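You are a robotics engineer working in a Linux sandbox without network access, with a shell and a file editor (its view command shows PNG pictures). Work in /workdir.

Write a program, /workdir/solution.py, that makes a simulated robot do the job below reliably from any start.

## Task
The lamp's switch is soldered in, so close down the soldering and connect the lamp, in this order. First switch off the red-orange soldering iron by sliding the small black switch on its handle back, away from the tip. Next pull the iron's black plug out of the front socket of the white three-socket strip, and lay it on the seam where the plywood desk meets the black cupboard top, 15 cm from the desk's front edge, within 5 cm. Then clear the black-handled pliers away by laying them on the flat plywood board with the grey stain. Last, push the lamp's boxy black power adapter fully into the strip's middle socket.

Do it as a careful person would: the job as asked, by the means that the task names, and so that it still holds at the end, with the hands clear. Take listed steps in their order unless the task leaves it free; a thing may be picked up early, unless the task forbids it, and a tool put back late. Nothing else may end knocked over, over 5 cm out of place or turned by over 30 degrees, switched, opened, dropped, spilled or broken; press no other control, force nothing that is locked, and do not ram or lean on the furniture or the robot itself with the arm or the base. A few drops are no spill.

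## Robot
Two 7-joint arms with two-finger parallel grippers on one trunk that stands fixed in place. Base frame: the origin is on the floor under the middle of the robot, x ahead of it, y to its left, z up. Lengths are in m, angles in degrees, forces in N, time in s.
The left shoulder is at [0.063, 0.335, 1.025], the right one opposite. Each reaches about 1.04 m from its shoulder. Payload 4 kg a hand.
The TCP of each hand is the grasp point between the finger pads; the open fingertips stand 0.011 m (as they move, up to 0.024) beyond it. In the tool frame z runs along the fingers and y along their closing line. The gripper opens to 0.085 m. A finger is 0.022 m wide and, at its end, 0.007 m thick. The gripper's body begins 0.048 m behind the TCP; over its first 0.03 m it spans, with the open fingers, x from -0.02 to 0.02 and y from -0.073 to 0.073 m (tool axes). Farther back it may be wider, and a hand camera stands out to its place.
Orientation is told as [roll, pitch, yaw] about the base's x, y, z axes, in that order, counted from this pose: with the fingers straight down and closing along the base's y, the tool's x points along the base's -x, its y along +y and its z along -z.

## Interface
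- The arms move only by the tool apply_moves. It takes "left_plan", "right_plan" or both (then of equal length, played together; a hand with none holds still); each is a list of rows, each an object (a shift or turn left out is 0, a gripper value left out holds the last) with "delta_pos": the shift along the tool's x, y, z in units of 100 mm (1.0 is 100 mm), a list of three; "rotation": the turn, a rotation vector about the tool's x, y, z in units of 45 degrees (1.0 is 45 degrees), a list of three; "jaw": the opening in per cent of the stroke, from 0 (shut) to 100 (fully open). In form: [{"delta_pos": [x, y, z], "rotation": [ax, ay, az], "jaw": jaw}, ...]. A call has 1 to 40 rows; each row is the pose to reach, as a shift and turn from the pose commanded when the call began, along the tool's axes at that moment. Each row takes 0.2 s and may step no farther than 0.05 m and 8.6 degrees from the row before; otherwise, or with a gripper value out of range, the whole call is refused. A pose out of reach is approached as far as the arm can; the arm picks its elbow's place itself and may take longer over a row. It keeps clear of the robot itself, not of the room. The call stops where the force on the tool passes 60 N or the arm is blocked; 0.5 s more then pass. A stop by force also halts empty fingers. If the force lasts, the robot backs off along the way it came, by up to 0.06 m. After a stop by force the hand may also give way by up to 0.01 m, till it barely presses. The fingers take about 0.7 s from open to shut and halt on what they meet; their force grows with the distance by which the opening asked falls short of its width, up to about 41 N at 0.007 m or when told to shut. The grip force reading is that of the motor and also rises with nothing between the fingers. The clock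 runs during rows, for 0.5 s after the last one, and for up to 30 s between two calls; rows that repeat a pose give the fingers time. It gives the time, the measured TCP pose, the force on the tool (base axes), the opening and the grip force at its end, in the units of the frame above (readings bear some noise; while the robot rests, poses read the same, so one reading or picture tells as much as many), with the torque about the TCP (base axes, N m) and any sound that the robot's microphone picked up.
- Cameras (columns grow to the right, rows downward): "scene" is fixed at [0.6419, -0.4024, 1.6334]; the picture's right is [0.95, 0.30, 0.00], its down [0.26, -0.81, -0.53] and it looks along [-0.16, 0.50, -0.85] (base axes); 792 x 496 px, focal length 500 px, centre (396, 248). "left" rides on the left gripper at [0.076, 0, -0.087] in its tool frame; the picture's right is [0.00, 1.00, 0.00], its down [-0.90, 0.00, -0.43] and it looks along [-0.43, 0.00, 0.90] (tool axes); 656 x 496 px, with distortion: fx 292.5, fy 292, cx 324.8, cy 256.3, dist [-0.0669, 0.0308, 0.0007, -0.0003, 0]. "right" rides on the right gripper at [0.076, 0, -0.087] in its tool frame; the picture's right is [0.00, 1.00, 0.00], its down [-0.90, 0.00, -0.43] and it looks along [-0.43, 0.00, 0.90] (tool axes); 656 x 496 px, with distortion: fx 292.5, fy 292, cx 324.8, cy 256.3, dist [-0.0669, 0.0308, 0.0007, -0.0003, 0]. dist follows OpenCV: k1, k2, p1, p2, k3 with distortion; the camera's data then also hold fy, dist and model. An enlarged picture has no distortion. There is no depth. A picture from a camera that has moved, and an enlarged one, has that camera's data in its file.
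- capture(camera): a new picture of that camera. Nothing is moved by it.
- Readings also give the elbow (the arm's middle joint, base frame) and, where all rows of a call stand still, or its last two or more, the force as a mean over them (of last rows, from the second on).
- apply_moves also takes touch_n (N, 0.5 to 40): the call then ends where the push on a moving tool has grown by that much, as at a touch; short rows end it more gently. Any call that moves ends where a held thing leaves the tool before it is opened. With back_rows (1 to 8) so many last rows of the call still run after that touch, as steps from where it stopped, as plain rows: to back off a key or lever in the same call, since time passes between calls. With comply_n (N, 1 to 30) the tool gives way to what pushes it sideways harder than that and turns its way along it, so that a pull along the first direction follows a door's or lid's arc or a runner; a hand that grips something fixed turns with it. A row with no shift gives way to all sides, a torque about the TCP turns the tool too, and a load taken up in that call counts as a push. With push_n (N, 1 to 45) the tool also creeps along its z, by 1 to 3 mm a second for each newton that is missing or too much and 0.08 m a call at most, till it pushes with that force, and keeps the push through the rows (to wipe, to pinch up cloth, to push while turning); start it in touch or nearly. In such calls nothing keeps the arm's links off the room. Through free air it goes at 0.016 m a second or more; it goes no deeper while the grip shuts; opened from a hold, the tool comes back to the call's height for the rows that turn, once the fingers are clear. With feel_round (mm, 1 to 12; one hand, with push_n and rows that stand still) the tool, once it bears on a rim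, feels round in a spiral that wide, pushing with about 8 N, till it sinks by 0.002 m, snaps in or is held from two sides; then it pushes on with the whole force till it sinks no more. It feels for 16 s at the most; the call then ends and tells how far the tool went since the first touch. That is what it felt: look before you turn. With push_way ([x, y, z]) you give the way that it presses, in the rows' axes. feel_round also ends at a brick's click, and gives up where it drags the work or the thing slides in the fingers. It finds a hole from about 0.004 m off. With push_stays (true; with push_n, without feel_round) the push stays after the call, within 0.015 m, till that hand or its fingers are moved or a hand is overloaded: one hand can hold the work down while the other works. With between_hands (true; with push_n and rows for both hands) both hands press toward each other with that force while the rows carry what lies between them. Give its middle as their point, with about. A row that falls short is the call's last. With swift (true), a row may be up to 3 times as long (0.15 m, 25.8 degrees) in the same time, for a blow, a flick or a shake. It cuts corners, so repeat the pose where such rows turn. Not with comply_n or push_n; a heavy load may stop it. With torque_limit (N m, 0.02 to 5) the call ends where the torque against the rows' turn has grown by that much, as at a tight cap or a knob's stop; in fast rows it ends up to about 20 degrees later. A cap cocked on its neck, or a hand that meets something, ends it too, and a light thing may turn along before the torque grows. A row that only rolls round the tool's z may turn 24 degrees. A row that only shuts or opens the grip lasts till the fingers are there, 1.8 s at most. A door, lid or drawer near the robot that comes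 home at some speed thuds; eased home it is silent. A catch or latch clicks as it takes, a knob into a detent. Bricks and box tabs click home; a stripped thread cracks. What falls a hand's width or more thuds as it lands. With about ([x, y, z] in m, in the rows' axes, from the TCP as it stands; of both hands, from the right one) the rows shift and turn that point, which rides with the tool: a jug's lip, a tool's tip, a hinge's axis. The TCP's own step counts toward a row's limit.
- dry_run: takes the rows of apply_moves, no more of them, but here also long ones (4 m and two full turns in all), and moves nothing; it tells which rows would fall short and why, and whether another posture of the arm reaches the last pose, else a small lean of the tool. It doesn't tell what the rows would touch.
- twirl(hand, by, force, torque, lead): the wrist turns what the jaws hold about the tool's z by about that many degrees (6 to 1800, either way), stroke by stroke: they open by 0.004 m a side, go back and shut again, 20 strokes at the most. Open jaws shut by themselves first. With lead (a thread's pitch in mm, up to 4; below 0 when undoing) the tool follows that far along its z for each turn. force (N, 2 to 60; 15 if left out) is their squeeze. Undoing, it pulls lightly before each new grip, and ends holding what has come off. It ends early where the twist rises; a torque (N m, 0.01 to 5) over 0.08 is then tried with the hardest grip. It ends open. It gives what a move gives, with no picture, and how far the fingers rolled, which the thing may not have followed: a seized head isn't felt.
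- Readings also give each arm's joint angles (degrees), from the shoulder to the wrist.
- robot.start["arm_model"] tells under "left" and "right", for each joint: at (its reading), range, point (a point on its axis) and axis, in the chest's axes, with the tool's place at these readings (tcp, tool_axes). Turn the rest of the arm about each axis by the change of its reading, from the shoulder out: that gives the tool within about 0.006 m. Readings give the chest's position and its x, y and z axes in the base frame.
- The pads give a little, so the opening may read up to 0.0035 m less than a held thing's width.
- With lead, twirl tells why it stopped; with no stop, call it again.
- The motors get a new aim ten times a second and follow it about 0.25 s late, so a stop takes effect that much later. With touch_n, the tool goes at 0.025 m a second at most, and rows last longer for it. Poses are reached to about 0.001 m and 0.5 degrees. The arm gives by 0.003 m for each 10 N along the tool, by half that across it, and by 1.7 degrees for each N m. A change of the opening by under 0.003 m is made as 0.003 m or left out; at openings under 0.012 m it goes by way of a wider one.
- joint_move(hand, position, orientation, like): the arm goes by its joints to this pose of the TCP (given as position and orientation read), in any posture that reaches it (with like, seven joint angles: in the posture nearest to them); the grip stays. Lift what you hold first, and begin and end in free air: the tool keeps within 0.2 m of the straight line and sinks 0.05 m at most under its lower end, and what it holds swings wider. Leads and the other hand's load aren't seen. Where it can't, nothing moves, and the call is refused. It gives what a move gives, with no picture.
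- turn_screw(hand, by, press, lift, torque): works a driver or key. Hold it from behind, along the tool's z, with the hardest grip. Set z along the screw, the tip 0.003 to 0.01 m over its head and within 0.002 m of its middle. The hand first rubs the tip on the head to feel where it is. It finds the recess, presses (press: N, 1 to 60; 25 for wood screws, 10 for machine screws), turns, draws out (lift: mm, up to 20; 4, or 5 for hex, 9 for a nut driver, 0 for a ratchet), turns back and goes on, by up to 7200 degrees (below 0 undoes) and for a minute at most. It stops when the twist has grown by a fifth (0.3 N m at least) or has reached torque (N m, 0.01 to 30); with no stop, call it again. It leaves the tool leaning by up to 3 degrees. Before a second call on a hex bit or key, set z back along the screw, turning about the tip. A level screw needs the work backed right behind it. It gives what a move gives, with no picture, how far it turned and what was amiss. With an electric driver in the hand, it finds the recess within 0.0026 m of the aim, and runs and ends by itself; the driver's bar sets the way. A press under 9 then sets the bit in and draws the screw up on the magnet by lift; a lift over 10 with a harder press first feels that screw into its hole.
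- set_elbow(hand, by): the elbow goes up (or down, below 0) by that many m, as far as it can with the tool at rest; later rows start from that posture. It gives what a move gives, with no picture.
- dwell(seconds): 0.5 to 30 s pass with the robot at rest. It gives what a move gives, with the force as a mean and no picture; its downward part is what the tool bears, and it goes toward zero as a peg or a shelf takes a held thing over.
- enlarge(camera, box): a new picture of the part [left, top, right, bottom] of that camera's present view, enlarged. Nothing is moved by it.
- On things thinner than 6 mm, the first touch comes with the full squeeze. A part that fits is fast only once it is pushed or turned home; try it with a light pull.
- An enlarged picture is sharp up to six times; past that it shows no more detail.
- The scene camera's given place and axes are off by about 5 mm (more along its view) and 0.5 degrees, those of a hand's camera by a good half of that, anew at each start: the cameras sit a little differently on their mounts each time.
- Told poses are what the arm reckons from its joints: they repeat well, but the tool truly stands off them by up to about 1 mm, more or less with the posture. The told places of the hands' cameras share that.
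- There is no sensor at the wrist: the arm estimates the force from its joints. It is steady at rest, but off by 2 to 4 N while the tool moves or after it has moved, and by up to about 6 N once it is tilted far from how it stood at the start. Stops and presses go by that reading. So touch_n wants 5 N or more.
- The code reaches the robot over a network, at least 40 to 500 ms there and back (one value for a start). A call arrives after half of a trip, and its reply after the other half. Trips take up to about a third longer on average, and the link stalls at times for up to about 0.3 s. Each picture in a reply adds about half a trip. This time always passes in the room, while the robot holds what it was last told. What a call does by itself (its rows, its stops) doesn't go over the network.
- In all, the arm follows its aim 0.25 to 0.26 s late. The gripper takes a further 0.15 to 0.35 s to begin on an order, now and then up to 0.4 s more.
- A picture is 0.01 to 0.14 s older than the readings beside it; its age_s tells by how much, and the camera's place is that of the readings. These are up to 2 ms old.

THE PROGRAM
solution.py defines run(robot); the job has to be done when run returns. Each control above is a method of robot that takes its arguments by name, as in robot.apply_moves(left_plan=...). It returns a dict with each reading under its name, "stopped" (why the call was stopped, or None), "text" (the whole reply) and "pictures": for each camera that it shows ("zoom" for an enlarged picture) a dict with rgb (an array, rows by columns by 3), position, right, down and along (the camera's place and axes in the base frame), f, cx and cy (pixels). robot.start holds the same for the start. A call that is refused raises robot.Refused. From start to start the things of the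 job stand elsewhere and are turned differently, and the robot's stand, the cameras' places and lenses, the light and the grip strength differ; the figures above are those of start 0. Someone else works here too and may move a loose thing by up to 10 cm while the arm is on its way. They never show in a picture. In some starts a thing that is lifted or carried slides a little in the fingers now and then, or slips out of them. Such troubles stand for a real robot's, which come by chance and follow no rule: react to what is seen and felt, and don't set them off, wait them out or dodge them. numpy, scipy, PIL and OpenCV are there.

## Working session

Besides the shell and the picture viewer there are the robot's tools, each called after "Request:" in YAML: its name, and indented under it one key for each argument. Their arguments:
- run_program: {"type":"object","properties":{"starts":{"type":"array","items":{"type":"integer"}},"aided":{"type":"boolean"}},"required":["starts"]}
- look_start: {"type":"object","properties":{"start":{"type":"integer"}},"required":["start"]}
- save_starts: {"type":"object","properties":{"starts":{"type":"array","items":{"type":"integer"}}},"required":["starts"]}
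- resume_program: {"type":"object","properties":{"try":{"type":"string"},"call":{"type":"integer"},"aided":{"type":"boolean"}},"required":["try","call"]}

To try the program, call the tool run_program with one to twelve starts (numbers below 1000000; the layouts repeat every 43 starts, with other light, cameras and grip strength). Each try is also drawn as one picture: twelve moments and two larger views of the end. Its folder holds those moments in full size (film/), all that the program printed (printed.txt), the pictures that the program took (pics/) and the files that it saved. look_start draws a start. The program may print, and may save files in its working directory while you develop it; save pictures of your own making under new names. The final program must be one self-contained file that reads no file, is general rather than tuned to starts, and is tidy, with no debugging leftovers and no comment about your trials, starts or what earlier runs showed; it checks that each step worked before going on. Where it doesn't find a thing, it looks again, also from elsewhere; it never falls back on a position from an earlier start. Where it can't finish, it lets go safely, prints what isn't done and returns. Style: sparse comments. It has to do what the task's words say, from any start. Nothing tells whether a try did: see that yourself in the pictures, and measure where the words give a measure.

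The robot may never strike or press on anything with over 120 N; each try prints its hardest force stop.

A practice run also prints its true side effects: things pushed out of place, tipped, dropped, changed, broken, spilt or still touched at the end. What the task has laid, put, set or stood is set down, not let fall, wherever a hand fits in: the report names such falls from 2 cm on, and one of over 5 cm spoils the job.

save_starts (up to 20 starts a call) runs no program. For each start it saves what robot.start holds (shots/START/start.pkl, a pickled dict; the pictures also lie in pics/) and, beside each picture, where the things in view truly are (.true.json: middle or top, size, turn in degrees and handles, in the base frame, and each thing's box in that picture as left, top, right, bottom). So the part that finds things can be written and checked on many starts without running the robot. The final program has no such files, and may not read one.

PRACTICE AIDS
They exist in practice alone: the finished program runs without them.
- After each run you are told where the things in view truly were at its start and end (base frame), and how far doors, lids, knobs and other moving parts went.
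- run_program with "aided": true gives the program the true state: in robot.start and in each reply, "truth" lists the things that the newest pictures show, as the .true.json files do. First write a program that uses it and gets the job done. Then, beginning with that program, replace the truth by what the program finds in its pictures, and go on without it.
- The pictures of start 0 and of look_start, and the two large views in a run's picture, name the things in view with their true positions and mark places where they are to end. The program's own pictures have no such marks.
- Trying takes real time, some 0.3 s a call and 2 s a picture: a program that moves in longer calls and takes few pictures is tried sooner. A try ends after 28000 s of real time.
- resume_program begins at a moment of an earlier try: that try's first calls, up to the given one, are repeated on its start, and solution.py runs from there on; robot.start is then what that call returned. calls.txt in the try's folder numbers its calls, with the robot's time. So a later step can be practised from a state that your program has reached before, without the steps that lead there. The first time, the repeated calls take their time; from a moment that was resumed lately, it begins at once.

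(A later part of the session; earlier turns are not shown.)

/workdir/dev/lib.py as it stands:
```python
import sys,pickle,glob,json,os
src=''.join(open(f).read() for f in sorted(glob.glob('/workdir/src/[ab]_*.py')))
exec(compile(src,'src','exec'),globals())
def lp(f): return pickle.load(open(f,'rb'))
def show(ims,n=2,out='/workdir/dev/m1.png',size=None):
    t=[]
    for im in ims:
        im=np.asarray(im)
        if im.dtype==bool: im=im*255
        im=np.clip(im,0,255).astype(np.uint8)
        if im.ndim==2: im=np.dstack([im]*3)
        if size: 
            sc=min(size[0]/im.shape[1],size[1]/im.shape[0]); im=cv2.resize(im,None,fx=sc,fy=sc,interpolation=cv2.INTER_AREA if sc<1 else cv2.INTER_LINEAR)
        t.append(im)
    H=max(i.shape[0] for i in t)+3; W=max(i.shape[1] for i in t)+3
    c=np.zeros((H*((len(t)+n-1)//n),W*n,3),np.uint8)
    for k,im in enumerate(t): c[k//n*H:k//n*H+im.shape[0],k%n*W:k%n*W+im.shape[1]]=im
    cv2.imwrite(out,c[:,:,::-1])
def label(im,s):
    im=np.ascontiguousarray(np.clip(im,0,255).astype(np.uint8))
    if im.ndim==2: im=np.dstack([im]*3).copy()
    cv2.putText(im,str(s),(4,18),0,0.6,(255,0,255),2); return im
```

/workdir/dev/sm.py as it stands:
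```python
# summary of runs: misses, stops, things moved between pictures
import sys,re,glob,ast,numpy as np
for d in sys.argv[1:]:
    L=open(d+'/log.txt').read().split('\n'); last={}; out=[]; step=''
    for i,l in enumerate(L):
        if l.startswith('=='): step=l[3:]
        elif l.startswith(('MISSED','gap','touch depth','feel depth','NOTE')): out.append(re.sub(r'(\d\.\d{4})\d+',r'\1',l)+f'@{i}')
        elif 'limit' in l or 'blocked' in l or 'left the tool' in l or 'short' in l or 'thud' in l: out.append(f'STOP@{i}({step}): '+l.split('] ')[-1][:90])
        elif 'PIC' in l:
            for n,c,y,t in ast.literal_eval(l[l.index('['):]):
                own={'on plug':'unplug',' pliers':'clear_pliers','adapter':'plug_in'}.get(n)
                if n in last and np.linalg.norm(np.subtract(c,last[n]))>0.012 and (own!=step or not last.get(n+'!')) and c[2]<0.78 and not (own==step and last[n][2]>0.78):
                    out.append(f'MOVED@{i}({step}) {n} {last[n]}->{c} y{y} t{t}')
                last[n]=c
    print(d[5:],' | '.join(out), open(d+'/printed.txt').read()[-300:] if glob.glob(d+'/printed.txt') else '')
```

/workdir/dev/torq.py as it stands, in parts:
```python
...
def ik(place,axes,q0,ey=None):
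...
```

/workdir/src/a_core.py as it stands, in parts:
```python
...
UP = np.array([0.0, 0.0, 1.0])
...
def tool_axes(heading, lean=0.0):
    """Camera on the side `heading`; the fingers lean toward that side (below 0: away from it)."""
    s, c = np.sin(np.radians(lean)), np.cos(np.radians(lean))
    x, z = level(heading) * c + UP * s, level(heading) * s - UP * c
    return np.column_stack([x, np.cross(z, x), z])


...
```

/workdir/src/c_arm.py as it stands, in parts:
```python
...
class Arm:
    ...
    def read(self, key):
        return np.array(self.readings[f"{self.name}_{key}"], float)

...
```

Request:
run_program:
  starts: [1,6,8,9,10,12]
  aided: true

```text
start 1: the program ran to its end; ended at 302 s after 145 calls; force stops 0; side effects: none; picture: runs/018_start1/film.png
truly, at the start (base frame, m): soldering iron switch middle [0.518, -0.004, 0.784], slid to 0.007 (shut 0.0, open 0.007); soldering iron plug middle [0.705, 0.31, 0.783], turned 180.0 degrees; flat-nose pliers middle [0.623, -0.249, 0.756], turned -90.0 degrees; plywood offcut middle [0.772, 0.076, 0.759], turned -86.0 degrees; lamp power adapter middle [0.566, 0.275, 0.77], turned -58.0 degrees; socket middle [0.795, 0.31, 0.776], turned 180.0 degrees; wired switch rocker middle [0.492, -0.179, 0.765], turned to -8.0 degrees (shut -8.0, open 8.0); wired rocker switch middle [0.498, -0.172, 0.759], turned -36.0 degrees; switch wire middle [0.535, -0.144, 0.755]; lamp return wire middle [0.533, -0.139, 0.754]; threaded heat-shrink sleeve middle [0.558, -0.14, 0.757], turned -147.0 degrees; switch feed wire middle [0.487, -0.173, 0.741]; supply return wire middle [0.481, -0.157, 0.737]; threaded heat-shrink sleeve middle [0.555, -0.136, 0.753], turned -164.0 degrees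; lamp lead fork middle [0.577, -0.121, 0.756], turned -131.0 degrees; threaded heat-shrink sleeve middle [0.479, -0.175, 0.732], turned 165.0 degrees
truly, at the end (base frame, m): soldering iron switch middle [0.517, 0.003, 0.784], slid to -0.0 (shut 0.0, open 0.007); soldering iron plug middle [0.642, 0.238, 0.771], turned 178.0 degrees; flat-nose pliers middle [0.746, 0.079, 0.774], turned -6.0 degrees; plywood offcut middle [0.772, 0.076, 0.759], turned -86.0 degrees; lamp power adapter middle [0.566, 0.275, 0.77], turned -58.0 degrees; socket middle [0.795, 0.31, 0.776], turned 180.0 degrees; wired switch rocker middle [0.492, -0.179, 0.765], turned to -8.0 degrees (shut -8.0, open 8.0); wired rocker switch middle [0.498, -0.172, 0.759], turned -36.0 degrees; switch wire middle [0.535, -0.144, 0.755]; threaded heat-shrink sleeve middle [0.479, -0.175, 0.732], turned 165.0 degrees; supply return wire middle [0.481, -0.157, 0.737]; lamp return wire middle [0.533, -0.139, 0.754]; wooden stick middle [0.56, -0.44, 0.752], turned -76.0 degrees; threaded heat-shrink sleeve middle [0.558, -0.14, 0.757], turned -147.0 degrees; soldering iron cord middle [0.616, 0.405, 0.756]; threaded heat-shrink sleeve middle [0.555, -0.136, 0.753], turned -164.0 degrees
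truly, parts that move: soldering iron switch slides from 0 (shut) to 7 (open) mm: 7 at the start, -0 to 7 on the way, -0 at the end; wired switch rocker turns from -8 (shut) to 8 (open) degrees: -8 at the start, -8 to -8 on the way, -8 at the end; pliers handle turns from 0 (shut) to 44 (open) degrees: 41 at the start, 40.7 to 41.1 on the way, 40.7 at the end; heat gun switch slides from 0 (shut) to 9 (open) mm: 0 at the start, 0 to 0 on the way, 0 at the end
Stopped, as the left hand didn't get to its place. Not done: plugging the lamp's adapter into the middle socket.

start 6: the program ran to its end; ended at 147 s after 100 calls; force stops 0; side effects: none; picture: runs/018_start6/film.png
truly, at the start (base frame, m): soldering iron switch middle [0.468, -0.054, 0.784], slid to 0.007 (shut 0.0, open 0.007); soldering iron plug middle [0.655, 0.26, 0.783], turned -180.0 degrees; flat-nose pliers middle [0.574, -0.299, 0.756], turned -90.0 degrees; plywood offcut middle [0.73, 0.02, 0.759], turned -90.0 degrees; lamp power adapter middle [0.516, 0.225, 0.77], turned -58.0 degrees; socket middle [0.745, 0.26, 0.776], turned 180.0 degrees; wired rocker switch middle [0.448, -0.222, 0.759], turned -36.0 degrees; switch wire middle [0.485, -0.194, 0.755]; lamp return wire middle [0.483, -0.189, 0.754]; threaded heat-shrink sleeve middle [0.509, -0.189, 0.757], turned -147.0 degrees; wooden stick middle [0.51, -0.49, 0.752], turned -76.0 degrees
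truly, at the end (base frame, m): soldering iron switch middle [0.468, -0.054, 0.784], slid to 0.007 (shut 0.0, open 0.007); soldering iron plug middle [0.655, 0.26, 0.783], turned -180.0 degrees; flat-nose pliers middle [0.574, -0.299, 0.756], turned -90.0 degrees; plywood offcut middle [0.73, 0.02, 0.759], turned -90.0 degrees; lamp power adapter middle [0.516, 0.225, 0.77], turned -58.0 degrees; socket middle [0.745, 0.26, 0.776], turned 180.0 degrees; wired switch rocker middle [0.442, -0.229, 0.765], turned to -8.0 degrees (shut -8.0, open 8.0); wired rocker switch middle [0.448, -0.222, 0.759], turned -36.0 degrees; switch wire middle [0.485, -0.194, 0.755]; lamp return wire middle [0.483, -0.189, 0.754]; threaded heat-shrink sleeve middle [0.509, -0.189, 0.757], turned -147.0 degrees; threaded heat-shrink sleeve middle [0.505, -0.185, 0.753], turned -164.0 degrees; pliers handle middle [0.568, -0.36, 0.755], turned to 41.0 degrees (shut 0.0, open 44.0); lamp lead fork middle [0.527, -0.171, 0.756], turned -131.0 degrees; soldering iron cord middle [0.576, 0.386, 0.757]; wooden stick middle [0.51, -0.49, 0.752], turned -76.0 degrees
truly, parts that move: soldering iron switch slides from 0 (shut) to 7 (open) mm: 7 at the start, 7 to 7 on the way, 7 at the end; pliers handle turns from 0 (shut) to 44 (open) degrees: 41 at the start, 41 to 41 on the way, 41 at the end; wired switch rocker turns from -8 (shut) to 8 (open) degrees: -8 at the start, -8 to -8 on the way, -8 at the end; heat gun switch slides from 0 (shut) to 9 (open) mm: 0 at the start, 0 to 0 on the way, 0 at the end; pine drawer slides from 0 (shut) to 360 (open) mm: 0 at the start, 0 to 0 on the way, 0 at the end
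Stopped, as the left hand didn't get to its place. Not done: finding the things on the desk; switching off the soldering iron; pulling its plug and laying it on the seam; laying the pliers on the board; plugging the lamp's adapter into the middle socket.

start 8: the program ran to its end; ended at 304 s after 199 calls; force stops 0; side effects: soldering iron plug tipped; picture: runs/018_start8/film.png
truly, at the start (base frame, m): soldering iron switch middle [0.468, 0.046, 0.784], slid to 0.007 (shut 0.0, open 0.007); soldering iron plug middle [0.655, 0.36, 0.783], turned 180.0 degrees; flat-nose pliers middle [0.573, -0.199, 0.756], turned -90.0 degrees; plywood offcut middle [0.73, 0.12, 0.759], turned -90.0 degrees; lamp power adapter middle [0.516, 0.325, 0.77], turned -58.0 degrees; socket middle [0.745, 0.36, 0.776], turned 180.0 degrees; wired switch rocker middle [0.442, -0.129, 0.765], turned to -8.0 degrees (shut -8.0, open 8.0); wired rocker switch middle [0.448, -0.122, 0.759], turned -36.0 degrees; switch wire middle [0.485, -0.094, 0.755]; lamp return wire middle [0.483, -0.089, 0.754]; threaded heat-shrink sleeve middle [0.509, -0.09, 0.757], turned -147.0 degrees; threaded heat-shrink sleeve middle [0.505, -0.086, 0.753], turned -164.0 degrees; lamp lead fork middle [0.527, -0.071, 0.756], turned -131.0 degrees; supply return wire middle [0.431, -0.107, 0.737]; threaded heat-shrink sleeve middle [0.429, -0.125, 0.732], turned 165.0 degrees; solder spool middle [0.574, 0.007, 0.763], turned -20.0 degrees
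truly, at the end (base frame, m): soldering iron switch middle [0.468, 0.053, 0.784], slid to -0.0 (shut 0.0, open 0.007); soldering iron plug middle [0.655, 0.289, 0.772], turned -151.0 degrees; flat-nose pliers middle [0.703, 0.122, 0.774], turned -9.0 degrees; plywood offcut middle [0.73, 0.12, 0.759], turned -90.0 degrees; lamp power adapter middle [0.744, 0.36, 0.792], turned 0.0 degrees; socket middle [0.745, 0.36, 0.776], turned 180.0 degrees; wooden stick middle [0.51, -0.39, 0.752], turned -76.0 degrees; wired switch rocker middle [0.443, -0.129, 0.766], turned to -8.0 degrees (shut -8.0, open 8.0); wired rocker switch middle [0.448, -0.123, 0.759], turned -35.0 degrees; spare switch rocker middle [0.597, -0.404, 0.762], turned to -8.0 degrees (shut -8.0, open 8.0); spare rocker switch middle [0.606, -0.4, 0.76], turned -65.0 degrees; soldering iron cord middle [0.57, 0.453, 0.758]; soldering iron middle [0.469, 0.06, 0.766], turned -95.0 degrees; switch wire middle [0.485, -0.094, 0.755]; threaded heat-shrink sleeve middle [0.426, -0.123, 0.736], turned 167.0 degrees; lamp return wire middle [0.484, -0.089, 0.756]
truly, parts that move: soldering iron switch slides from 0 (shut) to 7 (open) mm: 7 at the start, -0 to 7 on the way, -0 at the end; wired switch rocker turns from -8 (shut) to 8 (open) degrees: -8 at the start, -8 to -8 on the way, -8 at the end; pliers handle turns from 0 (shut) to 44 (open) degrees: 41 at the start, 38.7 to 41 on the way, 38.7 at the end; heat gun switch slides from 0 (shut) to 9 (open) mm: 0 at the start, 0 to 0 on the way, 0 at the end; spare switch rocker turns from -8 (shut) to 8 (open) degrees: -8 at the start, -8 to -8 on the way, -8 at the end; pine drawer slides from 0 (shut) to 360 (open) mm: 0 at the start, 0 to 0 on the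 way, 0 at the end
Stopped, as the adapter can't be seen. Not done: plugging the lamp's adapter into the middle socket.

start 9: the program ran to its end; ended at 312 s after 202 calls; force stops 0; side effects: soldering iron plug tipped; picture: runs/018_start9/film.png
truly, at the start (base frame, m): soldering iron switch middle [0.468, -0.004, 0.784], slid to 0.007 (shut 0.0, open 0.007); soldering iron plug middle [0.655, 0.31, 0.783], turned 180.0 degrees; flat-nose pliers middle [0.573, -0.249, 0.756], turned -90.0 degrees; plywood offcut middle [0.73, 0.07, 0.759], turned -90.0 degrees; lamp power adapter middle [0.516, 0.275, 0.77], turned -58.0 degrees; socket middle [0.745, 0.31, 0.776], turned 180.0 degrees; soldering iron cord middle [0.576, 0.436, 0.757]; wired switch rocker middle [0.442, -0.179, 0.765], turned to -8.0 degrees (shut -8.0, open 8.0); wired rocker switch middle [0.448, -0.172, 0.759], turned -36.0 degrees; switch wire middle [0.485, -0.144, 0.755]; lamp return wire middle [0.483, -0.139, 0.754]; threaded heat-shrink sleeve middle [0.508, -0.14, 0.757], turned -147.0 degrees; threaded heat-shrink sleeve middle [0.505, -0.136, 0.753], turned -164.0 degrees; lamp lead fork middle [0.527, -0.121, 0.756], turned -131.0 degrees; soldering iron middle [0.47, 0.011, 0.766], turned -96.0 degrees; solder spool middle [0.574, -0.043, 0.763], turned -20.0 degrees
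truly, at the end (base frame, m): soldering iron switch middle [0.469, 0.003, 0.784], slid to 0.0 (shut 0.0, open 0.007); soldering iron plug middle [0.662, 0.24, 0.77], turned -154.0 degrees; flat-nose pliers middle [0.702, 0.077, 0.774], turned -10.0 degrees; plywood offcut middle [0.73, 0.07, 0.759], turned -90.0 degrees; lamp power adapter middle [0.745, 0.31, 0.791], turned 0.0 degrees; socket middle [0.745, 0.31, 0.776], turned 180.0 degrees; wired switch rocker middle [0.445, -0.181, 0.766], turned to -8.0 degrees (shut -8.0, open 8.0); wired rocker switch middle [0.449, -0.173, 0.759], turned -35.0 degrees; wooden stick middle [0.51, -0.44, 0.752], turned -76.0 degrees; switch wire middle [0.485, -0.144, 0.754]; soldering iron cord middle [0.574, 0.406, 0.758]; lamp return wire middle [0.484, -0.14, 0.755]; supply return wire middle [0.428, -0.156, 0.745]; threaded heat-shrink sleeve middle [0.425, -0.173, 0.738], turned 167.0 degrees; threaded heat-shrink sleeve middle [0.509, -0.14, 0.755], turned -149.0 degrees; threaded heat-shrink sleeve middle [0.505, -0.136, 0.752], turned -166.0 degrees
truly, parts that move: soldering iron switch slides from 0 (shut) to 7 (open) mm: 7 at the start, -0 to 7 on the way, 0 at the end; wired switch rocker turns from -8 (shut) to 8 (open) degrees: -8 at the start, -8 to -8 on the way, -8 at the end; pliers handle turns from 0 (shut) to 44 (open) degrees: 41 at the start, 41 to 41.4 on the way, 41.4 at the end; heat gun switch slides from 0 (shut) to 9 (open) mm: 0 at the start, 0 to 0 on the way, 0 at the end; pine drawer slides from 0 (shut) to 360 (open) mm: 0 at the start, 0 to 0 on the way, 0 at the end
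Stopped, as the adapter can't be seen. Not done: plugging the lamp's adapter into the middle socket.

start 10: the program ran to its end; ended at 274 s after 142 calls; force stops 0; side effects: none; picture: runs/018_start10/film.png
truly, at the start (base frame, m): soldering iron plug middle [0.705, 0.26, 0.783], turned -180.0 degrees; flat-nose pliers middle [0.624, -0.299, 0.756], turned -90.0 degrees; plywood offcut middle [0.78, 0.02, 0.759], turned -90.0 degrees; lamp power adapter middle [0.566, 0.225, 0.77], turned -58.0 degrees; socket middle [0.795, 0.26, 0.776], turned 180.0 degrees; wired rocker switch middle [0.498, -0.222, 0.759], turned -36.0 degrees
truly, at the end (base frame, m): soldering iron switch middle [0.518, -0.047, 0.784], slid to -0.0 (shut 0.0, open 0.007); soldering iron plug middle [0.642, 0.183, 0.771], turned 178.0 degrees; flat-nose pliers middle [0.76, 0.027, 0.774], turned -11.0 degrees; plywood offcut middle [0.78, 0.02, 0.759], turned -90.0 degrees; lamp power adapter middle [0.566, 0.225, 0.77], turned -58.0 degrees; socket middle [0.795, 0.26, 0.776], turned 180.0 degrees; wired switch rocker middle [0.492, -0.229, 0.765], turned to -8.0 degrees (shut -8.0, open 8.0); wired rocker switch middle [0.498, -0.222, 0.759], turned -36.0 degrees; switch wire middle [0.535, -0.194, 0.755]; lamp return wire middle [0.533, -0.189, 0.754]; supply return wire middle [0.481, -0.207, 0.737]; threaded heat-shrink sleeve middle [0.559, -0.189, 0.757], turned -147.0 degrees; threaded heat-shrink sleeve middle [0.555, -0.185, 0.753], turned -164.0 degrees; soldering iron cord middle [0.617, 0.353, 0.756]; lamp lead fork middle [0.577, -0.171, 0.756], turned -131.0 degrees; wooden stick middle [0.56, -0.49, 0.752], turned -76.0 degrees
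truly, parts that move: pliers handle turns from 0 (shut) to 44 (open) degrees: 41 at the start, 41 to 42.8 on the way, 42.2 at the end; soldering iron switch slides from 0 (shut) to 7 (open) mm: 7 at the start, -0 to 7 on the way, -0 at the end; wired switch rocker turns from -8 (shut) to 8 (open) degrees: -8 at the start, -8 to -8 on the way, -8 at the end; heat gun switch slides from 0 (shut) to 9 (open) mm: 0 at the start, 0 to 0 on the way, 0 at the end
Stopped, as the left hand didn't get to its place. Not done: plugging the lamp's adapter into the middle socket.

start 12: the program ran to its end; ended at 412 s after 232 calls; force stops 0; side effects: soldering iron plug tipped; picture: runs/018_start12/film.png
truly, at the start (base frame, m): soldering iron switch middle [0.418, 0.046, 0.784], slid to 0.007 (shut 0.0, open 0.007); soldering iron plug middle [0.605, 0.36, 0.783], turned 180.0 degrees; flat-nose pliers middle [0.523, -0.199, 0.756], turned -90.0 degrees; plywood offcut middle [0.68, 0.12, 0.759], turned -90.0 degrees; lamp power adapter middle [0.466, 0.325, 0.77], turned -58.0 degrees; socket middle [0.695, 0.36, 0.776], turned 180.0 degrees; wired switch rocker middle [0.392, -0.129, 0.765], turned to -8.0 degrees (shut -8.0, open 8.0); wired rocker switch middle [0.398, -0.122, 0.759], turned -36.0 degrees; switch wire middle [0.435, -0.094, 0.755]; lamp return wire middle [0.433, -0.089, 0.754]; threaded heat-shrink sleeve middle [0.459, -0.09, 0.757], turned -147.0 degrees; threaded heat-shrink sleeve middle [0.455, -0.086, 0.753], turned -164.0 degrees; lamp lead fork middle [0.477, -0.071, 0.756], turned -131.0 degrees; supply return wire middle [0.381, -0.107, 0.737]; soldering iron middle [0.42, 0.061, 0.766], turned -96.0 degrees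; soldering iron cord middle [0.526, 0.486, 0.757]
truly, at the end (base frame, m): soldering iron switch middle [0.419, 0.053, 0.784], slid to -0.0 (shut 0.0, open 0.007); soldering iron plug middle [0.615, 0.29, 0.77], turned -155.0 degrees; flat-nose pliers middle [0.651, 0.127, 0.774], turned -9.0 degrees; plywood offcut middle [0.68, 0.12, 0.759], turned -90.0 degrees; lamp power adapter middle [0.695, 0.36, 0.791], turned 0.0 degrees; socket middle [0.695, 0.36, 0.776], turned 180.0 degrees; wooden stick middle [0.46, -0.39, 0.752], turned -76.0 degrees; spare switch rocker middle [0.547, -0.404, 0.762], turned to -8.0 degrees (shut -8.0, open 8.0); spare rocker switch middle [0.556, -0.4, 0.76], turned -65.0 degrees; wired switch rocker middle [0.395, -0.131, 0.766], turned to -8.0 degrees (shut -8.0, open 8.0); wired rocker switch middle [0.399, -0.123, 0.759], turned -34.0 degrees; soldering iron cord middle [0.525, 0.456, 0.758]; supply lead middle [0.468, 0.13, 0.737]; soldering iron middle [0.42, 0.061, 0.766], turned -96.0 degrees; switch wire middle [0.436, -0.094, 0.754]; threaded heat-shrink sleeve middle [0.46, -0.09, 0.755], turned -149.0 degrees
truly, parts that move: soldering iron switch slides from 0 (shut) to 7 (open) mm: 7 at the start, -0 to 7 on the way, -0 at the end; wired switch rocker turns from -8 (shut) to 8 (open) degrees: -8 at the start, -8 to -8 on the way, -8 at the end; pliers handle turns from 0 (shut) to 44 (open) degrees: 41 at the start, 41 to 42.1 on the way, 42.1 at the end; spare switch rocker turns from -8 (shut) to 8 (open) degrees: -8 at the start, -8 to -8 on the way, -8 at the end; heat gun switch slides from 0 (shut) to 9 (open) mm: 0 at the start, 0 to 0 on the way, 0 at the end; pine drawer slides from 0 (shut) to 360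 (open) mm: 0 at the start, 0 to 0 on the way, 0 at the end
Stopped, as the adapter can't be seen. Not done: plugging the lamp's adapter into the middle socket.
```

```bash
cd /workdir && python3 dev/sm.py runs/018_* | cut -c1-700; echo; sed -n '/== plug_in/,$p' runs/018_start1/log.txt | head -9 | cut -c1-260; echo; grep -n -B7 -m1 MISSED runs/018_start6/log.txt | cut -c1-260; echo; sed -n '/== plug_in/,/MISSED/p' runs/018_start8/log.txt | sed -E 's/\(.(ng iron|offcut|d offcut| offcut| pliers)[^)]*\),? ?//g' | cut -c1-200
```

```text
018_start1 MISSED the left hand didn't get to its place@108 | MISSED the left hand didn't get to its place@121 | MISSED the left hand didn't get to its place@134 | MISSED the left hand didn't get to its place@147 Stopped, as the left hand didn't get to its place. Not done: plugging the lamp's adapter into the middle socket.

018_start10 MISSED the left hand didn't get to its place@105 | MISSED the left hand didn't get to its place@118 | MISSED the left hand didn't get to its place@131 | MISSED the left hand didn't get to its place@144 Stopped, as the left hand didn't get to its place. Not done: plugging the lamp's adapter into the middle socket.

018_start12 MISSED the right hand didn't get to its place@34 | MOVED@142(plug_in) on plug [0.543, 0.283, 0.771]->[0.615, 0.29, 0.77] y-155.0 t56 | touch depth 0.0074@149 | feel depth 0.0141@152 | MISSED the adapter doesn't stand in the socket@159 | MISSED the adapter can't be seen@187 | MISSED the adapter can't be seen@212 | MISSED the adapter can't be seen@237 Stopped, as the adapter can't be seen. Not done: plugging the lamp's adapter into the middle socket.

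018_start6 MISSED the left hand didn't get to its place@20 | MISSED the left hand didn't get to its place@46 | MISSED the left hand didn't get to its place@72 | MISSED the left hand didn't get to its place@98 Stopped, as the left hand didn't get to its place. Not done: finding the things on the desk; switching off the soldering iron; pulling its plug and laying it on the seam; laying the pliers on the board; plugging the lamp's adapter into the middle socket.

018_start8 MOVED@108(plug_in) on plug [0.59, 0.285, 0.771]->[0.655, 0.289, 0.772] y-151.0 t40 | touch depth 0.0067@115 | feel depth 0.0138@118 | MISSED the adapter doesn't stand in the socket@125 | MISSED the adapter can't be seen@153 | MISSED the adapter can't be seen@178 | MISSED the adapter can't be seen@203 Stopped, as the adapter can't be seen. Not done: plugging the lamp's adapter into the middle socket.

018_start9 MOVED@111(plug_in) on plug [0.589, 0.236, 0.773]->[0.662, 0.24, 0.77] y-154.0 t55 | touch depth 0.0075@118 | feel depth 0.0140@121 | MISSED the adapter doesn't stand in the socket@128 | MISSED the adapter can't be seen@156 | MISSED the adapter can't be seen@181 | MISSED the adapter can't be seen@206 Stopped, as the adapter can't be seen. Not done: plugging the lamp's adapter into the middle socket.


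== plug_in
    apply_moves left [0.7318, 0.3083, 0.9429] [-0.1, 7.9, 179.9] F [-2.5, 0.3, 0.2] w 0.0852 j [17, 52, 40, 51, -33, 78, 14] el [0.38, 0.24, 1.28] 
    PIC v022_plug_in_leftz [('on plug', [0.642, 0.238, 0.771], 178.0, 3), (' pliers', [0.746, 0.079, 0.774], -6.0, 0), (' offcut', [0.772, 0.076, 0.759], -86.0, 0), ('adapter', [0.566, 0.275, 0.77], -58.0, 90)]
    apply_moves left [0.5102, 0.268, 0.9755] [-0.1, 8.0, 179.9] F [-0.3, 0.4, 0.3] w 0.0852 j [44, 22, 49, 100, -20, 58, 11] el [0.18, 0.22, 1.41] 
    PIC v023_plug_in_leftz [('on plug', [0.642, 0.238, 0.771], 178.0, 3), (' pliers', [0.746, 0.079, 0.774], -6.0, 0), (' offcut', [0.772, 0.076, 0.759], -86.0, 0), ('adapter', [0.566, 0.275, 0.77], -58.0, 90), ('ng iron', [0.518, 0.01, 0.766], -95.0, 1)]
    apply_moves left [0.5907, 0.2358, 0.8746] [-2.2, 47.0, -59.5] F [0.1, 1.7, 0.2] w 0.0824 j [26, 74, 16, 26, 15, 118, -136] el [0.43, 0.16, 1.14] 
    apply_moves left [0.5907, 0.2357, 0.8747] [-2.2, 47.0, -59.6] F [0.1, 1.7, 0.2] w 0.0824 j [26, 74, 16, 26, 15, 118, -136] el [0.43, 0.16, 1.14] 
MISSED the left hand didn't get to its place
    apply_moves right [0.4353, -0.2995, 1.129] [-0.1, 12.0, 179.8] F [0.9, -0.9, 0.0] w 0.0852 j [-7, 0, -12, 92, 1, 76, -6] el [0.06, -0.34, 1.45] 

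14-    apply_moves right [0.4394, -0.3003, 1.1] [-0.4, 12.1, 179.8] F [-0.7, 0.0, -1.5] w 0.0851 j [-3, 1, -8, 97, 1, 70, -5] el [0.06, -0.34, 1.45] 
15-    apply_moves left [0.4122, 0.4102, 0.9429] [-0.3, 8.1, 89.8] F [0.0, -1.1, -0.9] w 0.0851 j [-173, -19, -141, 108, -22, 62, 132] el [0.2, 0.3, 1.42] 
16-    PIC v004_survey_leftz [('on plug', [0.655, 0.26, 0.783], -180.0, 0), (' pliers', [0.574, -0.299, 0.756], -90.0, 0), (' offcut', [0.73, 0.02, 0.759], -90.0, 0), ('adapter', [0.516, 0.225, 0.77], -58.0, 90)]
17-    apply_moves left [0.3608, 0.3954, 0.8561] [-6.4, 13.0, 129.0] F [-0.9, 0.8, 1.9] w 0.0851 j [-160, -23, -120, 137, -58, 40, 136] el [0.22, 0.26, 1.41] 
18-    PIC v005_survey_leftz [('on plug', [0.655, 0.26, 0.783], -180.0, 0), (' pliers', [0.574, -0.299, 0.756], -90.0, 0), (' offcut', [0.73, 0.02, 0.759], -90.0, 0), ('adapter', [0.516, 0.225, 0.77], -58.0, 90)]
19-    apply_moves left [0.3442, 0.361, 0.863] [-2.7, 18.1, 164.0] F [-1.0, -0.6, -0.6] w 0.0851 j [-132, -35, -86, 145, -73, 52, 114] el [0.22, 0.14, 1.36] 
20-    apply_moves left [0.3444, 0.3611, 0.8631] [-2.7, 18.1, 163.9] F [-1.0, -0.5, -0.6] w 0.0851 j [-132, -35, -86, 145, -73, 52, 114] el [0.22, 0.14, 1.36] 
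21:MISSED the left hand didn't get to its place

== plug_in
    apply_moves left [0.6841, 0.3602, 0.9424] [-0.1, 7.8, 179.5] F [-1.6, -1.7, -0.9] w 0.0851 j [18, 47, 47, 66, -36, 73, 26] el [0.36, 0.24, 1.31] 
    PIC v022_plug_in_leftz [('on plug', [0.589, 0.286, 0.771], 177.0, 3), ('adapter', [0.516, 0.325, 0.77], -58.0, 90), ]
    apply_moves left [0.4581, 0.3194, 0.9721] [-0.1, 7.8, 179.6] F [-0.9, -2.0, -1.4] w 0.0851 j [50, 17, 61, 110, -20, 55, 20] el [0.15, 0.24, 1.42] 
    PIC v023_plug_in_leftz [('on plug', [0.589, 0.286, 0.771], 177.0, 3), ('adapter', [0.516, 0.325, 0.77], -58.0, 90), ]
    apply_moves left [0.5469, 0.2858, 0.8657] [0.1, 50.4, -50.0] F [0.0, 1.1, -0.7] w 0.0825 j [40, 82, 82, 47, -34, 115, -114] el [0.39, 0.07, 1.07] 
    PIC v024_plug_in_left [('on plug', [0.589, 0.286, 0.771], 177.0, 3), ('adapter', [0.516, 0.325, 0.77], -58.0, 90), ]
    apply_moves left [0.5362, 0.2971, 0.8084] [0.0, 50.4, -50.1] F [0.1, 0.6, -0.2] w 0.0825 j [41, 85, 75, 52, -33, 107, -116] el [0.38, 0.06, 1.06] 
    apply_moves left [0.5323, 0.3031, 0.7868] [0.0, 50.4, -50.1] F [-0.1, 1.7, 0.5] w 0.0825 j [41, 86, 74, 54, -33, 104, -117] el [0.38, 0.06, 1.05] 
    apply_moves left [0.5325, 0.3033, 0.7873] [0.1, 50.4, -50.0] F [-0.7, 1.9, 3.5] w 0.0624 j [41, 86, 74, 54, -33, 104, -117] el [0.38, 0.06, 1.05] 
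    PIC v025_plug_in_leftz [('on plug', [0.59, 0.285, 0.771], 177.0, 2), ('adapter', [0.515, 0.325, 0.77], 127.0, 90), ]
    apply_moves left [0.5317, 0.3028, 0.8318] [0.2, 50.4, -50.0] F [0.4, 2.0, -1.0] w 0.0624 j [42, 83, 77, 55, -31, 107, -114] el [0.38, 0.06, 1.07] 
    apply_moves left [0.6295, 0.3314, 0.8475] [0.4, -39.8, -0.3] F [-2.1, -0.2, -1.8] w 0.0624 j [46, 60, 76, 122, -115, 56, -88] el [0.32, 0.07, 1.23] 
    PIC v026_plug_in_leftz [('on plug', [0.655, 0.289, 0.772], -151.0, 40), ('adapter', [0.647, 0.332, 0.82], 0.0, 2), ]
    apply_moves left [0.728, 0.3596, 0.8474] [0.4, -39.8, -0.4] F [-5.2, -1.2, -3.1] w 0.0624 j [36, 64, 73, 103, -109, 54, -101] el [0.37, 0.11, 1.2] 
    PIC v027_plug_in_leftz [('on plug', [0.655, 0.289, 0.772], -151.0, 40), ('adapter', [0.745, 0.359, 0.82], 0.0, 2)]
    apply_moves left [0.7274, 0.3598, 0.8403] [0.4, -39.7, -0.3] F [-4.6, -1.5, -2.8] w 0.0624 j [36, 65, 72, 103, -110, 54, -100] el [0.38, 0.11, 1.2] 
    PIC v028_plug_in_leftz [('on plug', [0.655, 0.289, 0.772], -151.0, 40), ('adapter', [0.745, 0.36, 0.813], 0.0, 2)]
    apply_moves left [0.728, 0.3592, 0.826] [0.2, -40.1, -0.1] F [-2.5, -1.8, -1.7] w 0.0624 j [36, 66, 71, 103, -113, 53, -98] el [0.38, 0.11, 1.19] stopped in row 17 (left hand): TOUCH; the commande
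    PIC v029_plug_in_leftz [('on plug', [0.655, 0.289, 0.772], -151.0, 40), ('adapter', [0.746, 0.359, 0.798], 0.0, 2)]
touch depth 0.006791885704089395
    apply_moves left [0.7262, 0.359, 0.8189] [0.5, -41.2, -0.1] F [-2.4, -2.0, -2.1] w 0.0624 j [36, 66, 69, 105, -117, 52, -95] el [0.38, 0.11, 1.19] stopped in row 3 (left hand): it sank and bears a
    PIC v030_plug_in_leftz [('on plug', [0.655, 0.289, 0.772], -151.0, 40), ('adapter', [0.744, 0.359, 0.792], 0.0, 2)]
feel depth 0.01389188570408939
    apply_moves left [0.7262, 0.3591, 0.8189] [0.4, -41.2, 0.0] F [-2.9, -1.7, -2.3] w 0.0832 j [36, 66, 69, 105, -117, 52, -95] el [0.38, 0.11, 1.19] 
    apply_moves left [0.7097, 0.3588, 0.8426] [0.4, -41.2, 0.0] F [-2.9, -1.0, -3.9] w 0.0832 j [37, 63, 71, 108, -114, 52, -94] el [0.37, 0.11, 1.21] 
    apply_moves left [0.7099, 0.3597, 0.9129] [0.4, -41.2, -0.1] F [-2.9, -2.5, -2.5] w 0.0832 j [39, 56, 76, 105, -101, 53, -103] el [0.34, 0.12, 1.26] 
    apply_moves left [0.6966, 0.3609, 0.9424] [-0.2, 4.6, -89.9] F [-0.5, -1.9, -1.6] w 0.0832 j [21, 61, 72, 48, -53, 95, -65] el [0.41, 0.21, 1.22] 
    apply_moves left [0.683, 0.3611, 0.9427] [0.2, 7.8, -179.9] F [-1.1, -0.7, -2.3] w 0.0832 j [22, 50, 58, 66, -45, 77, 30] el [0.37, 0.22, 1.29] 
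    PIC v031_plug_in_leftz [('on plug', [0.655, 0.289, 0.772], -151.0, 40), ('adapter', [0.744, 0.36, 0.792], 0.0, 1)]
MISSED the adapter doesn't stand in the socket
```

```bash
cd /workdir && sed -n '26,36p' runs/018_start12/log.txt | grep -v PIC | cut -c1-260; python3 - <<'E'
exec(open('dev/lib.py').read())
fs=['runs/018_start6/v002_survey_left.pkl','runs/018_start6/v003_survey_left.pkl']+[glob.glob(f'runs/018_start8/v0{n}*.pkl')[0] for n in (24,26,27,31)]
ims=[label(lp(f)['pic']['rgb'],f[9:20]) for f in fs]
ims+=[cv2.imread(f)[:,:,::-1] for f in sorted(glob.glob('runs/018_start8/film/*'))[7:10]]
print(sorted(glob.glob('runs/018_start8/film/*')))
show(ims,3,size=(520,380))
E
```

```text
== switch_off
    apply_moves left [0.5341, 0.2198, 0.9804] [0.3, 4.8, -92.1] F [0.9, 0.6, 0.5] w 0.085 j [55, 42, 73, 84, -36, 81, -70] el [0.23, 0.1, 1.33] 
    apply_moves left [0.3593, 0.0882, 0.9798] [0.3, 8.2, 179.6] F [0.0, -0.3, -0.9] w 0.085 j [94, 16, 64, 110, -12, 56, -25] el [0.06, 0.21, 1.43] 
    apply_moves left [0.4323, 0.1667, 0.8365] [0.1, -35.1, -96.8] F [1.6, -0.4, 1.6] w 0.0554 j [32, 44, 50, 118, -70, 75, -22] el [0.32, 0.18, 1.32] 
    apply_moves left [0.4273, 0.1264, 0.7787] [0.1, -35.1, -97.0] F [1.6, 0.1, 1.3] w 0.0554 j [34, 52, 45, 119, -80, 71, -18] el [0.34, 0.15, 1.28] 
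    apply_moves left [0.4273, 0.1266, 0.7788] [0.1, -35.1, -97.0] F [1.4, 0.3, 0.9] w 0.0308 j [34, 52, 45, 119, -80, 71, -18] el [0.34, 0.15, 1.28] 
    apply_moves right [0.3583, 0.0429, 0.9323] [0.3, 8.4, 173.8] F [-1.1, 0.7, 1.3] w 0.085 j [42, 28, -21, 94, 21, 58, -78] el [0.21, -0.2, 1.4] 
    apply_moves right [0.3584, 0.0424, 0.9325] [0.2, 8.4, 173.7] F [-1.3, 0.5, 1.2] w 0.085 j [42, 28, -21, 94, 21, 58, -78] el [0.21, -0.2, 1.4] 
MISSED the right hand didn't get to its place
    apply_moves right [0.3584, 0.0424, 0.9324] [0.2, 8.4, 173.7] F [-1.1, 0.7, 1.0] w 0.085 j [42, 28, -21, 94, 21, 58, -78] el [0.21, -0.2, 1.4] 
['runs/018_start8/film/00_0s.png', 'runs/018_start8/film/01_23s.png', 'runs/018_start8/film/02_48s.png', 'runs/018_start8/film/03_77s.png', 'runs/018_start8/film/04_96s.png', 'runs/018_start8/film/05_115s.png', 'runs/018_start8/film/06_142s.png', 'runs/018_start8/film/07_170s.png', 'runs/018_start8/film/08_202s.png', 'runs/018_start8/film/09_249s.png', 'runs/018_start8/film/10_281s.png', 'runs/018_start8/film/11_304s.png']
```

View /workdir/dev/m1.png

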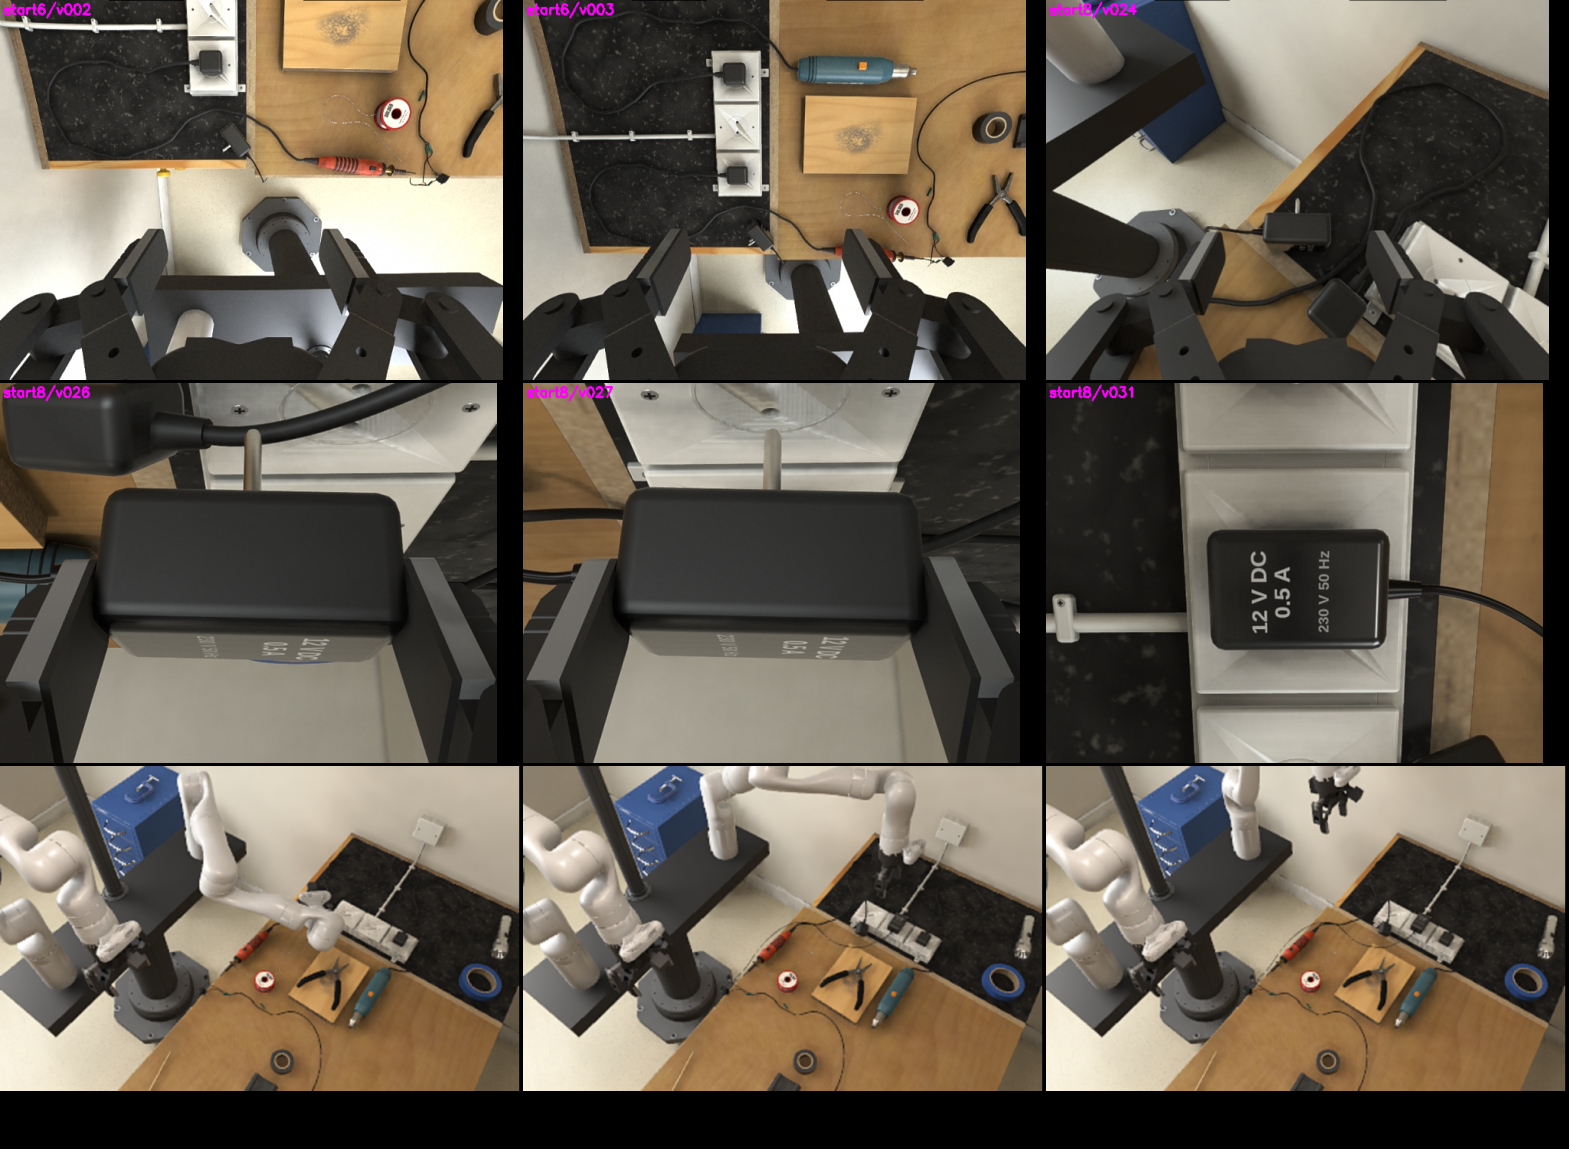

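```bash
cd /workdir && sed -n '37,58p' runs/018_start12/log.txt | grep -v PIC | cut -c1-200; cat > dev/torq3.py <<'E'
exec(open('/workdir/dev/torq.py').read().split("if __name__")[0])
for c in ([0.5715,0.318,0.77],[0.5715,0.218,0.77],[0.4715,0.318,0.77],[0.62,0.3,0.77]):
  print(c)
  for hd,ln in ((128,50),(128,40),(128,30),(128,20),(128,10),(308,-50),(308,-40)):
    out=[]
    ax=tool_axes(hd,ln); pl=np.array(c)-0.026*ax[:,2]
    for up in (0,0.08):
      for sw in (0,30,60,80):
        best=None
        for q7 in (-110,60):
            q,cst=ik(pl+up*UP,ax,np.array([40,70,60,50,-30,100,q7]),sw)
            if best is None or cst<best[1]: best=(q,cst)
        q,cst=best
        out.append('(%3d %3d %4d)'%(q[3],q[5],q[6]) if cst<0.01 else '      -       ')
    print('  ',hd,ln,*out)
E
python3 dev/torq3.py
```

```text
    apply_moves right [0.3584, 0.0424, 0.9324] [0.2, 8.4, 173.7] F [-1.4, 0.4, 1.3] w 0.085 j [42, 28, -21, 94, 21, 58, -78] el [0.21, -0.2, 1.4] 
    apply_moves right [0.4405, -0.301, 1.0993] [-0.2, 11.6, -179.7] F [-0.8, -0.1, 1.7] w 0.085 j [-2, 1, -7, 97, 1, 70, -5] el [0.07, -0.34, 1.45] 
    apply_moves left [0.4275, 0.1268, 0.7788] [0.2, -35.1, -97.0] F [1.8, 0.5, 0.9] w 0.0308 j [34, 52, 45, 119, -80, 71, -18] el [0.34, 0.15, 1.28] stopped in row 2 (left hand): TOUCH; the commanded 
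    apply_moves left [0.4275, 0.1268, 0.7788] [0.1, -35.0, -96.9] F [1.9, 0.1, 0.5] w 0.0472 j [34, 52, 45, 119, -80, 71, -18] el [0.34, 0.15, 1.28] 
    apply_moves left [0.4286, 0.1384, 0.8051] [0.2, -35.0, -96.9] F [1.3, -1.1, -0.9] w 0.0472 j [34, 48, 47, 119, -76, 72, -20] el [0.33, 0.16, 1.3] 
    apply_moves left [0.4283, 0.1387, 0.9058] [0.1, -35.0, -96.9] F [1.9, -1.2, 0.1] w 0.0472 j [39, 35, 54, 115, -64, 76, -35] el [0.25, 0.18, 1.37] 
    apply_moves left [0.4397, 0.2999, 1.0992] [0.2, 12.2, -179.9] F [0.8, -2.4, -0.5] w 0.085 j [61, -1, 56, 99, 2, 70, -6] el [0.07, 0.34, 1.45] 
    apply_moves left [0.3601, 0.0867, 0.9713] [-0.1, 8.1, -179.8] F [-0.4, -2.3, -0.3] w 0.085 j [77, 13, 42, 110, -4, 54, -35] el [0.09, 0.24, 1.43] 
    apply_moves left [0.4322, 0.1665, 0.8355] [0.2, -35.3, -96.6] F [1.0, -0.9, 1.6] w 0.0554 j [25, 40, 39, 118, -67, 67, -25] el [0.31, 0.22, 1.34] 
    apply_moves left [0.4273, 0.1266, 0.7779] [0.3, -35.2, -96.7] F [1.4, 0.7, 2.7] w 0.0554 j [27, 48, 33, 119, -77, 62, -19] el [0.34, 0.19, 1.31] 
    apply_moves left [0.4274, 0.1268, 0.7782] [0.3, -35.2, -96.7] F [1.3, 0.7, 2.9] w 0.0308 j [27, 48, 33, 119, -77, 62, -19] el [0.34, 0.19, 1.31] 
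    apply_moves right [0.3538, 0.0528, 0.9289] [-0.1, 7.7, 174.0] F [0.8, 0.0, -1.1] w 0.085 j [43, 29, -20, 93, 20, 58, -77] el [0.21, -0.19, 1.39] 
    apply_moves right [0.3538, 0.0527, 0.9289] [-0.1, 7.7, 174.0] F [0.8, -0.1, -1.1] w 0.085 j [43, 29, -20, 93, 20, 57, -77] el [0.21, -0.2, 1.39] 
    apply_moves right [0.4149, 0.0484, 0.8618] [-0.1, -0.4, 174.1] F [1.5, 1.2, 0.8] w 0.0 j [34, 41, -21, 86, 16, 56, -65] el [0.29, -0.18, 1.34] 
    apply_moves right [0.4148, 0.0484, 0.8617] [-0.1, -0.4, 174.1] F [1.5, 1.3, 0.9] w 0.0 j [34, 41, -21, 86, 16, 56, -65] el [0.29, -0.18, 1.34] 
    apply_moves right [0.4139, 0.0481, 0.8194] [0.0, -0.4, 174.1] F [1.0, -0.3, 1.4] w 0.0 j [34, 44, -21, 88, 18, 51, -67] el [0.31, -0.17, 1.33] 
    apply_moves right [0.4139, 0.0483, 0.8197] [-0.1, -0.4, 174.1] F [1.2, -0.2, 1.3] w 0.0 j [34, 44, -21, 88, 18, 51, -67] el [0.31, -0.17, 1.33] 
    apply_moves right [0.4142, 0.0487, 0.811] [0.0, -0.4, 174.1] F [-0.3, -0.3, 2.2] w 0.0 j [34, 45, -20, 89, 18, 50, -67] el [0.31, -0.17, 1.32] stopped in row 11 (right hand): TOUCH; the commanded 
    apply_moves right [0.4137, 0.0488, 0.8185] [-0.1, -0.4, 174.1] F [-1.6, 0.7, 0.7] w 0.0 j [34, 44, -21, 88, 18, 51, -67] el [0.31, -0.17, 1.33] 
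    apply_moves right [0.4139, 0.0487, 0.8184] [-0.1, -0.4, 174.1] F [-1.6, 0.7, 1.0] w 0.0 j [34, 44, -21, 88, 18, 51, -67] el [0.31, -0.17, 1.33] 
[0.5715, 0.318, 0.77]
   128 50 ( 33 109 -145) ( 34 107 -135) ( 35 109 -125) ( 35 113 -119) ( 33 115 -142) ( 34 112 -131) ( 35 114 -121)       -       
   128 40 ( 49  94 -147) ( 50  92 -133) ( 51  97 -119) ( 51 103 -112) ( 47 102 -144) ( 48  99 -130) ( 49 103 -117) ( 49 108 -109)
   128 30 ( 62  81 -147) ( 63  80 -129) ( 63  87 -112) ( 63  95 -104) ( 59  90 -144) ( 60  88 -127) ( 60  94 -111) ( 60 102 -102)
   128 20 ( 73  68 -144) ( 74  69 -122) ( 74  79 -104) ( 74  90  -95) ( 69  78 -141) ( 70  78 -121) ( 71  87 -104) ( 71  97  -95)
   128 10 ( 83  56 -138) ( 84  59 -111) ( 84  74  -93) ( 84  88  -86) ( 78  66 -136) ( 80  69 -113) ( 80  82  -95) ( 80  94  -87)
   308 -50 ( 33 109   34) ( 34 107   44) ( 34 109   54) ( 35 113   60) ( 33 115   37) ( 34 112   48) ( 34 114   58)       -       
   308 -40 ( 49  95   32) ( 50  93   46) ( 50  97   60) ( 50 103   67) ( 47 102   35) ( 48 100   49) ( 48 103   62) ( 48 108   70)
[0.5715, 0.218, 0.77]
   128 50       -              -              -              -              -              -              -              -       
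   128 40 ( 34 105 -151) ( 35 104 -140) ( 36 108 -131) ( 36 113 -125) ( 31 113 -148) ( 32 112 -138) ( 33 115 -128)       -       
   128 30 ( 52  89 -152) ( 53  89 -137) ( 53  95 -123) ( 53 103 -116) ( 48  97 -150) ( 49  97 -136) ( 50 103 -122) ( 50 109 -115)
   128 20 ( 66  74 -150) ( 67  75 -131) ( 67  85 -115) ( 67  95 -108) ( 62  83 -149) ( 63  84 -131) ( 63  93 -115) ( 63 102 -108)
   128 10 ( 78  59 -146) ( 79  63 -122) ( 79  78 -105) ( 79  90  -98) ( 74  70 -145) ( 75  73 -124) ( 75  85 -107) ( 75  97  -99)
   308 -50       -              -              -              -              -              -              -              -       
   308 -40 ( 33 106   28) ( 34 105   38) ( 35 109   48) ( 35 113   54) ( 31 113   31) ( 32 112   41) ( 32 115   51)       -       
[0.4715, 0.318, 0.77]
   128 50 ( 68  91 -157) ( 69  87 -138) ( 70  91 -119) ( 70  98 -108) ( 68  98 -154) ( 69  94 -135) ( 70  97 -115) ( 70 102 -104)
   128 40 ( 78  79 -156) ( 79  76 -134) ( 79  83 -113) ( 80  92 -101) ( 76  87 -152) ( 77  84 -131) ( 78  89 -111) ( 78  97  -99)
   128 30 ( 87  67 -153) ( 88  66 -128) ( 89  76 -105) ( 89  87  -94) ( 85  77 -150) ( 86  75 -126) ( 86  83 -104) ( 86  93  -92)
   128 20 ( 96  55 -149) ( 97  56 -118) ( 98  70  -95) ( 98  84  -84) ( 92  66 -146) ( 94  67 -119) ( 94  78  -96) ( 94  90  -85)
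   128 10 (104  43 -141) (105  49 -105) (106  67  -82) (106  83  -74) (100  56 -139) (101  59 -109) (102  75  -86) (102  89  -75)
   308 -50 ( 68  91   22) ( 69  87   41) ( 70  92   60) ( 70  98   71) ( 68  98   25) ( 69  94   44) ( 70  97   63) ( 70 102   75)
   308 -40 ( 78  79   23) ( 79  77   45) ( 79  83   66) ( 79  92   77) ( 76  88   26) ( 77  84   47) ( 78  90   68) ( 78  97   80)
[0.62, 0.3, 0.77]
   128 50       -              -              -              -              -              -              -              -       
   128 40 ( 23 109 -141) ( 23 108 -134) ( 24 110 -127) ( 24 113 -124) ( 19 116 -137) ( 19 116 -131)       -              -       
   128 30 ( 43  91 -144) ( 44  91 -131) ( 45  96 -119) ( 45 102 -113) ( 39 100 -141) ( 40  99 -129) ( 41 103 -118) ( 41 109 -112)
   128 20 ( 58  77 -142) ( 59  77 -125) ( 59  86 -111) ( 59  95 -104) ( 54  86 -140) ( 54  86 -125) ( 55  94 -111) ( 55 102 -104)
   128 10 ( 70  63 -138) ( 71  66 -116) ( 71  79 -101) ( 71  90  -94) ( 65  73 -136) ( 66  76 -117) ( 67  87 -102) ( 67  97  -95)
   308 -50       -              -              -              -              -              -              -              -       
   308 -40 ( 22 109   38) ( 23 108   45) ( 23 111   52) ( 24 114   55) ( 19 116   41) ( 19 116   48)       -              -       
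```

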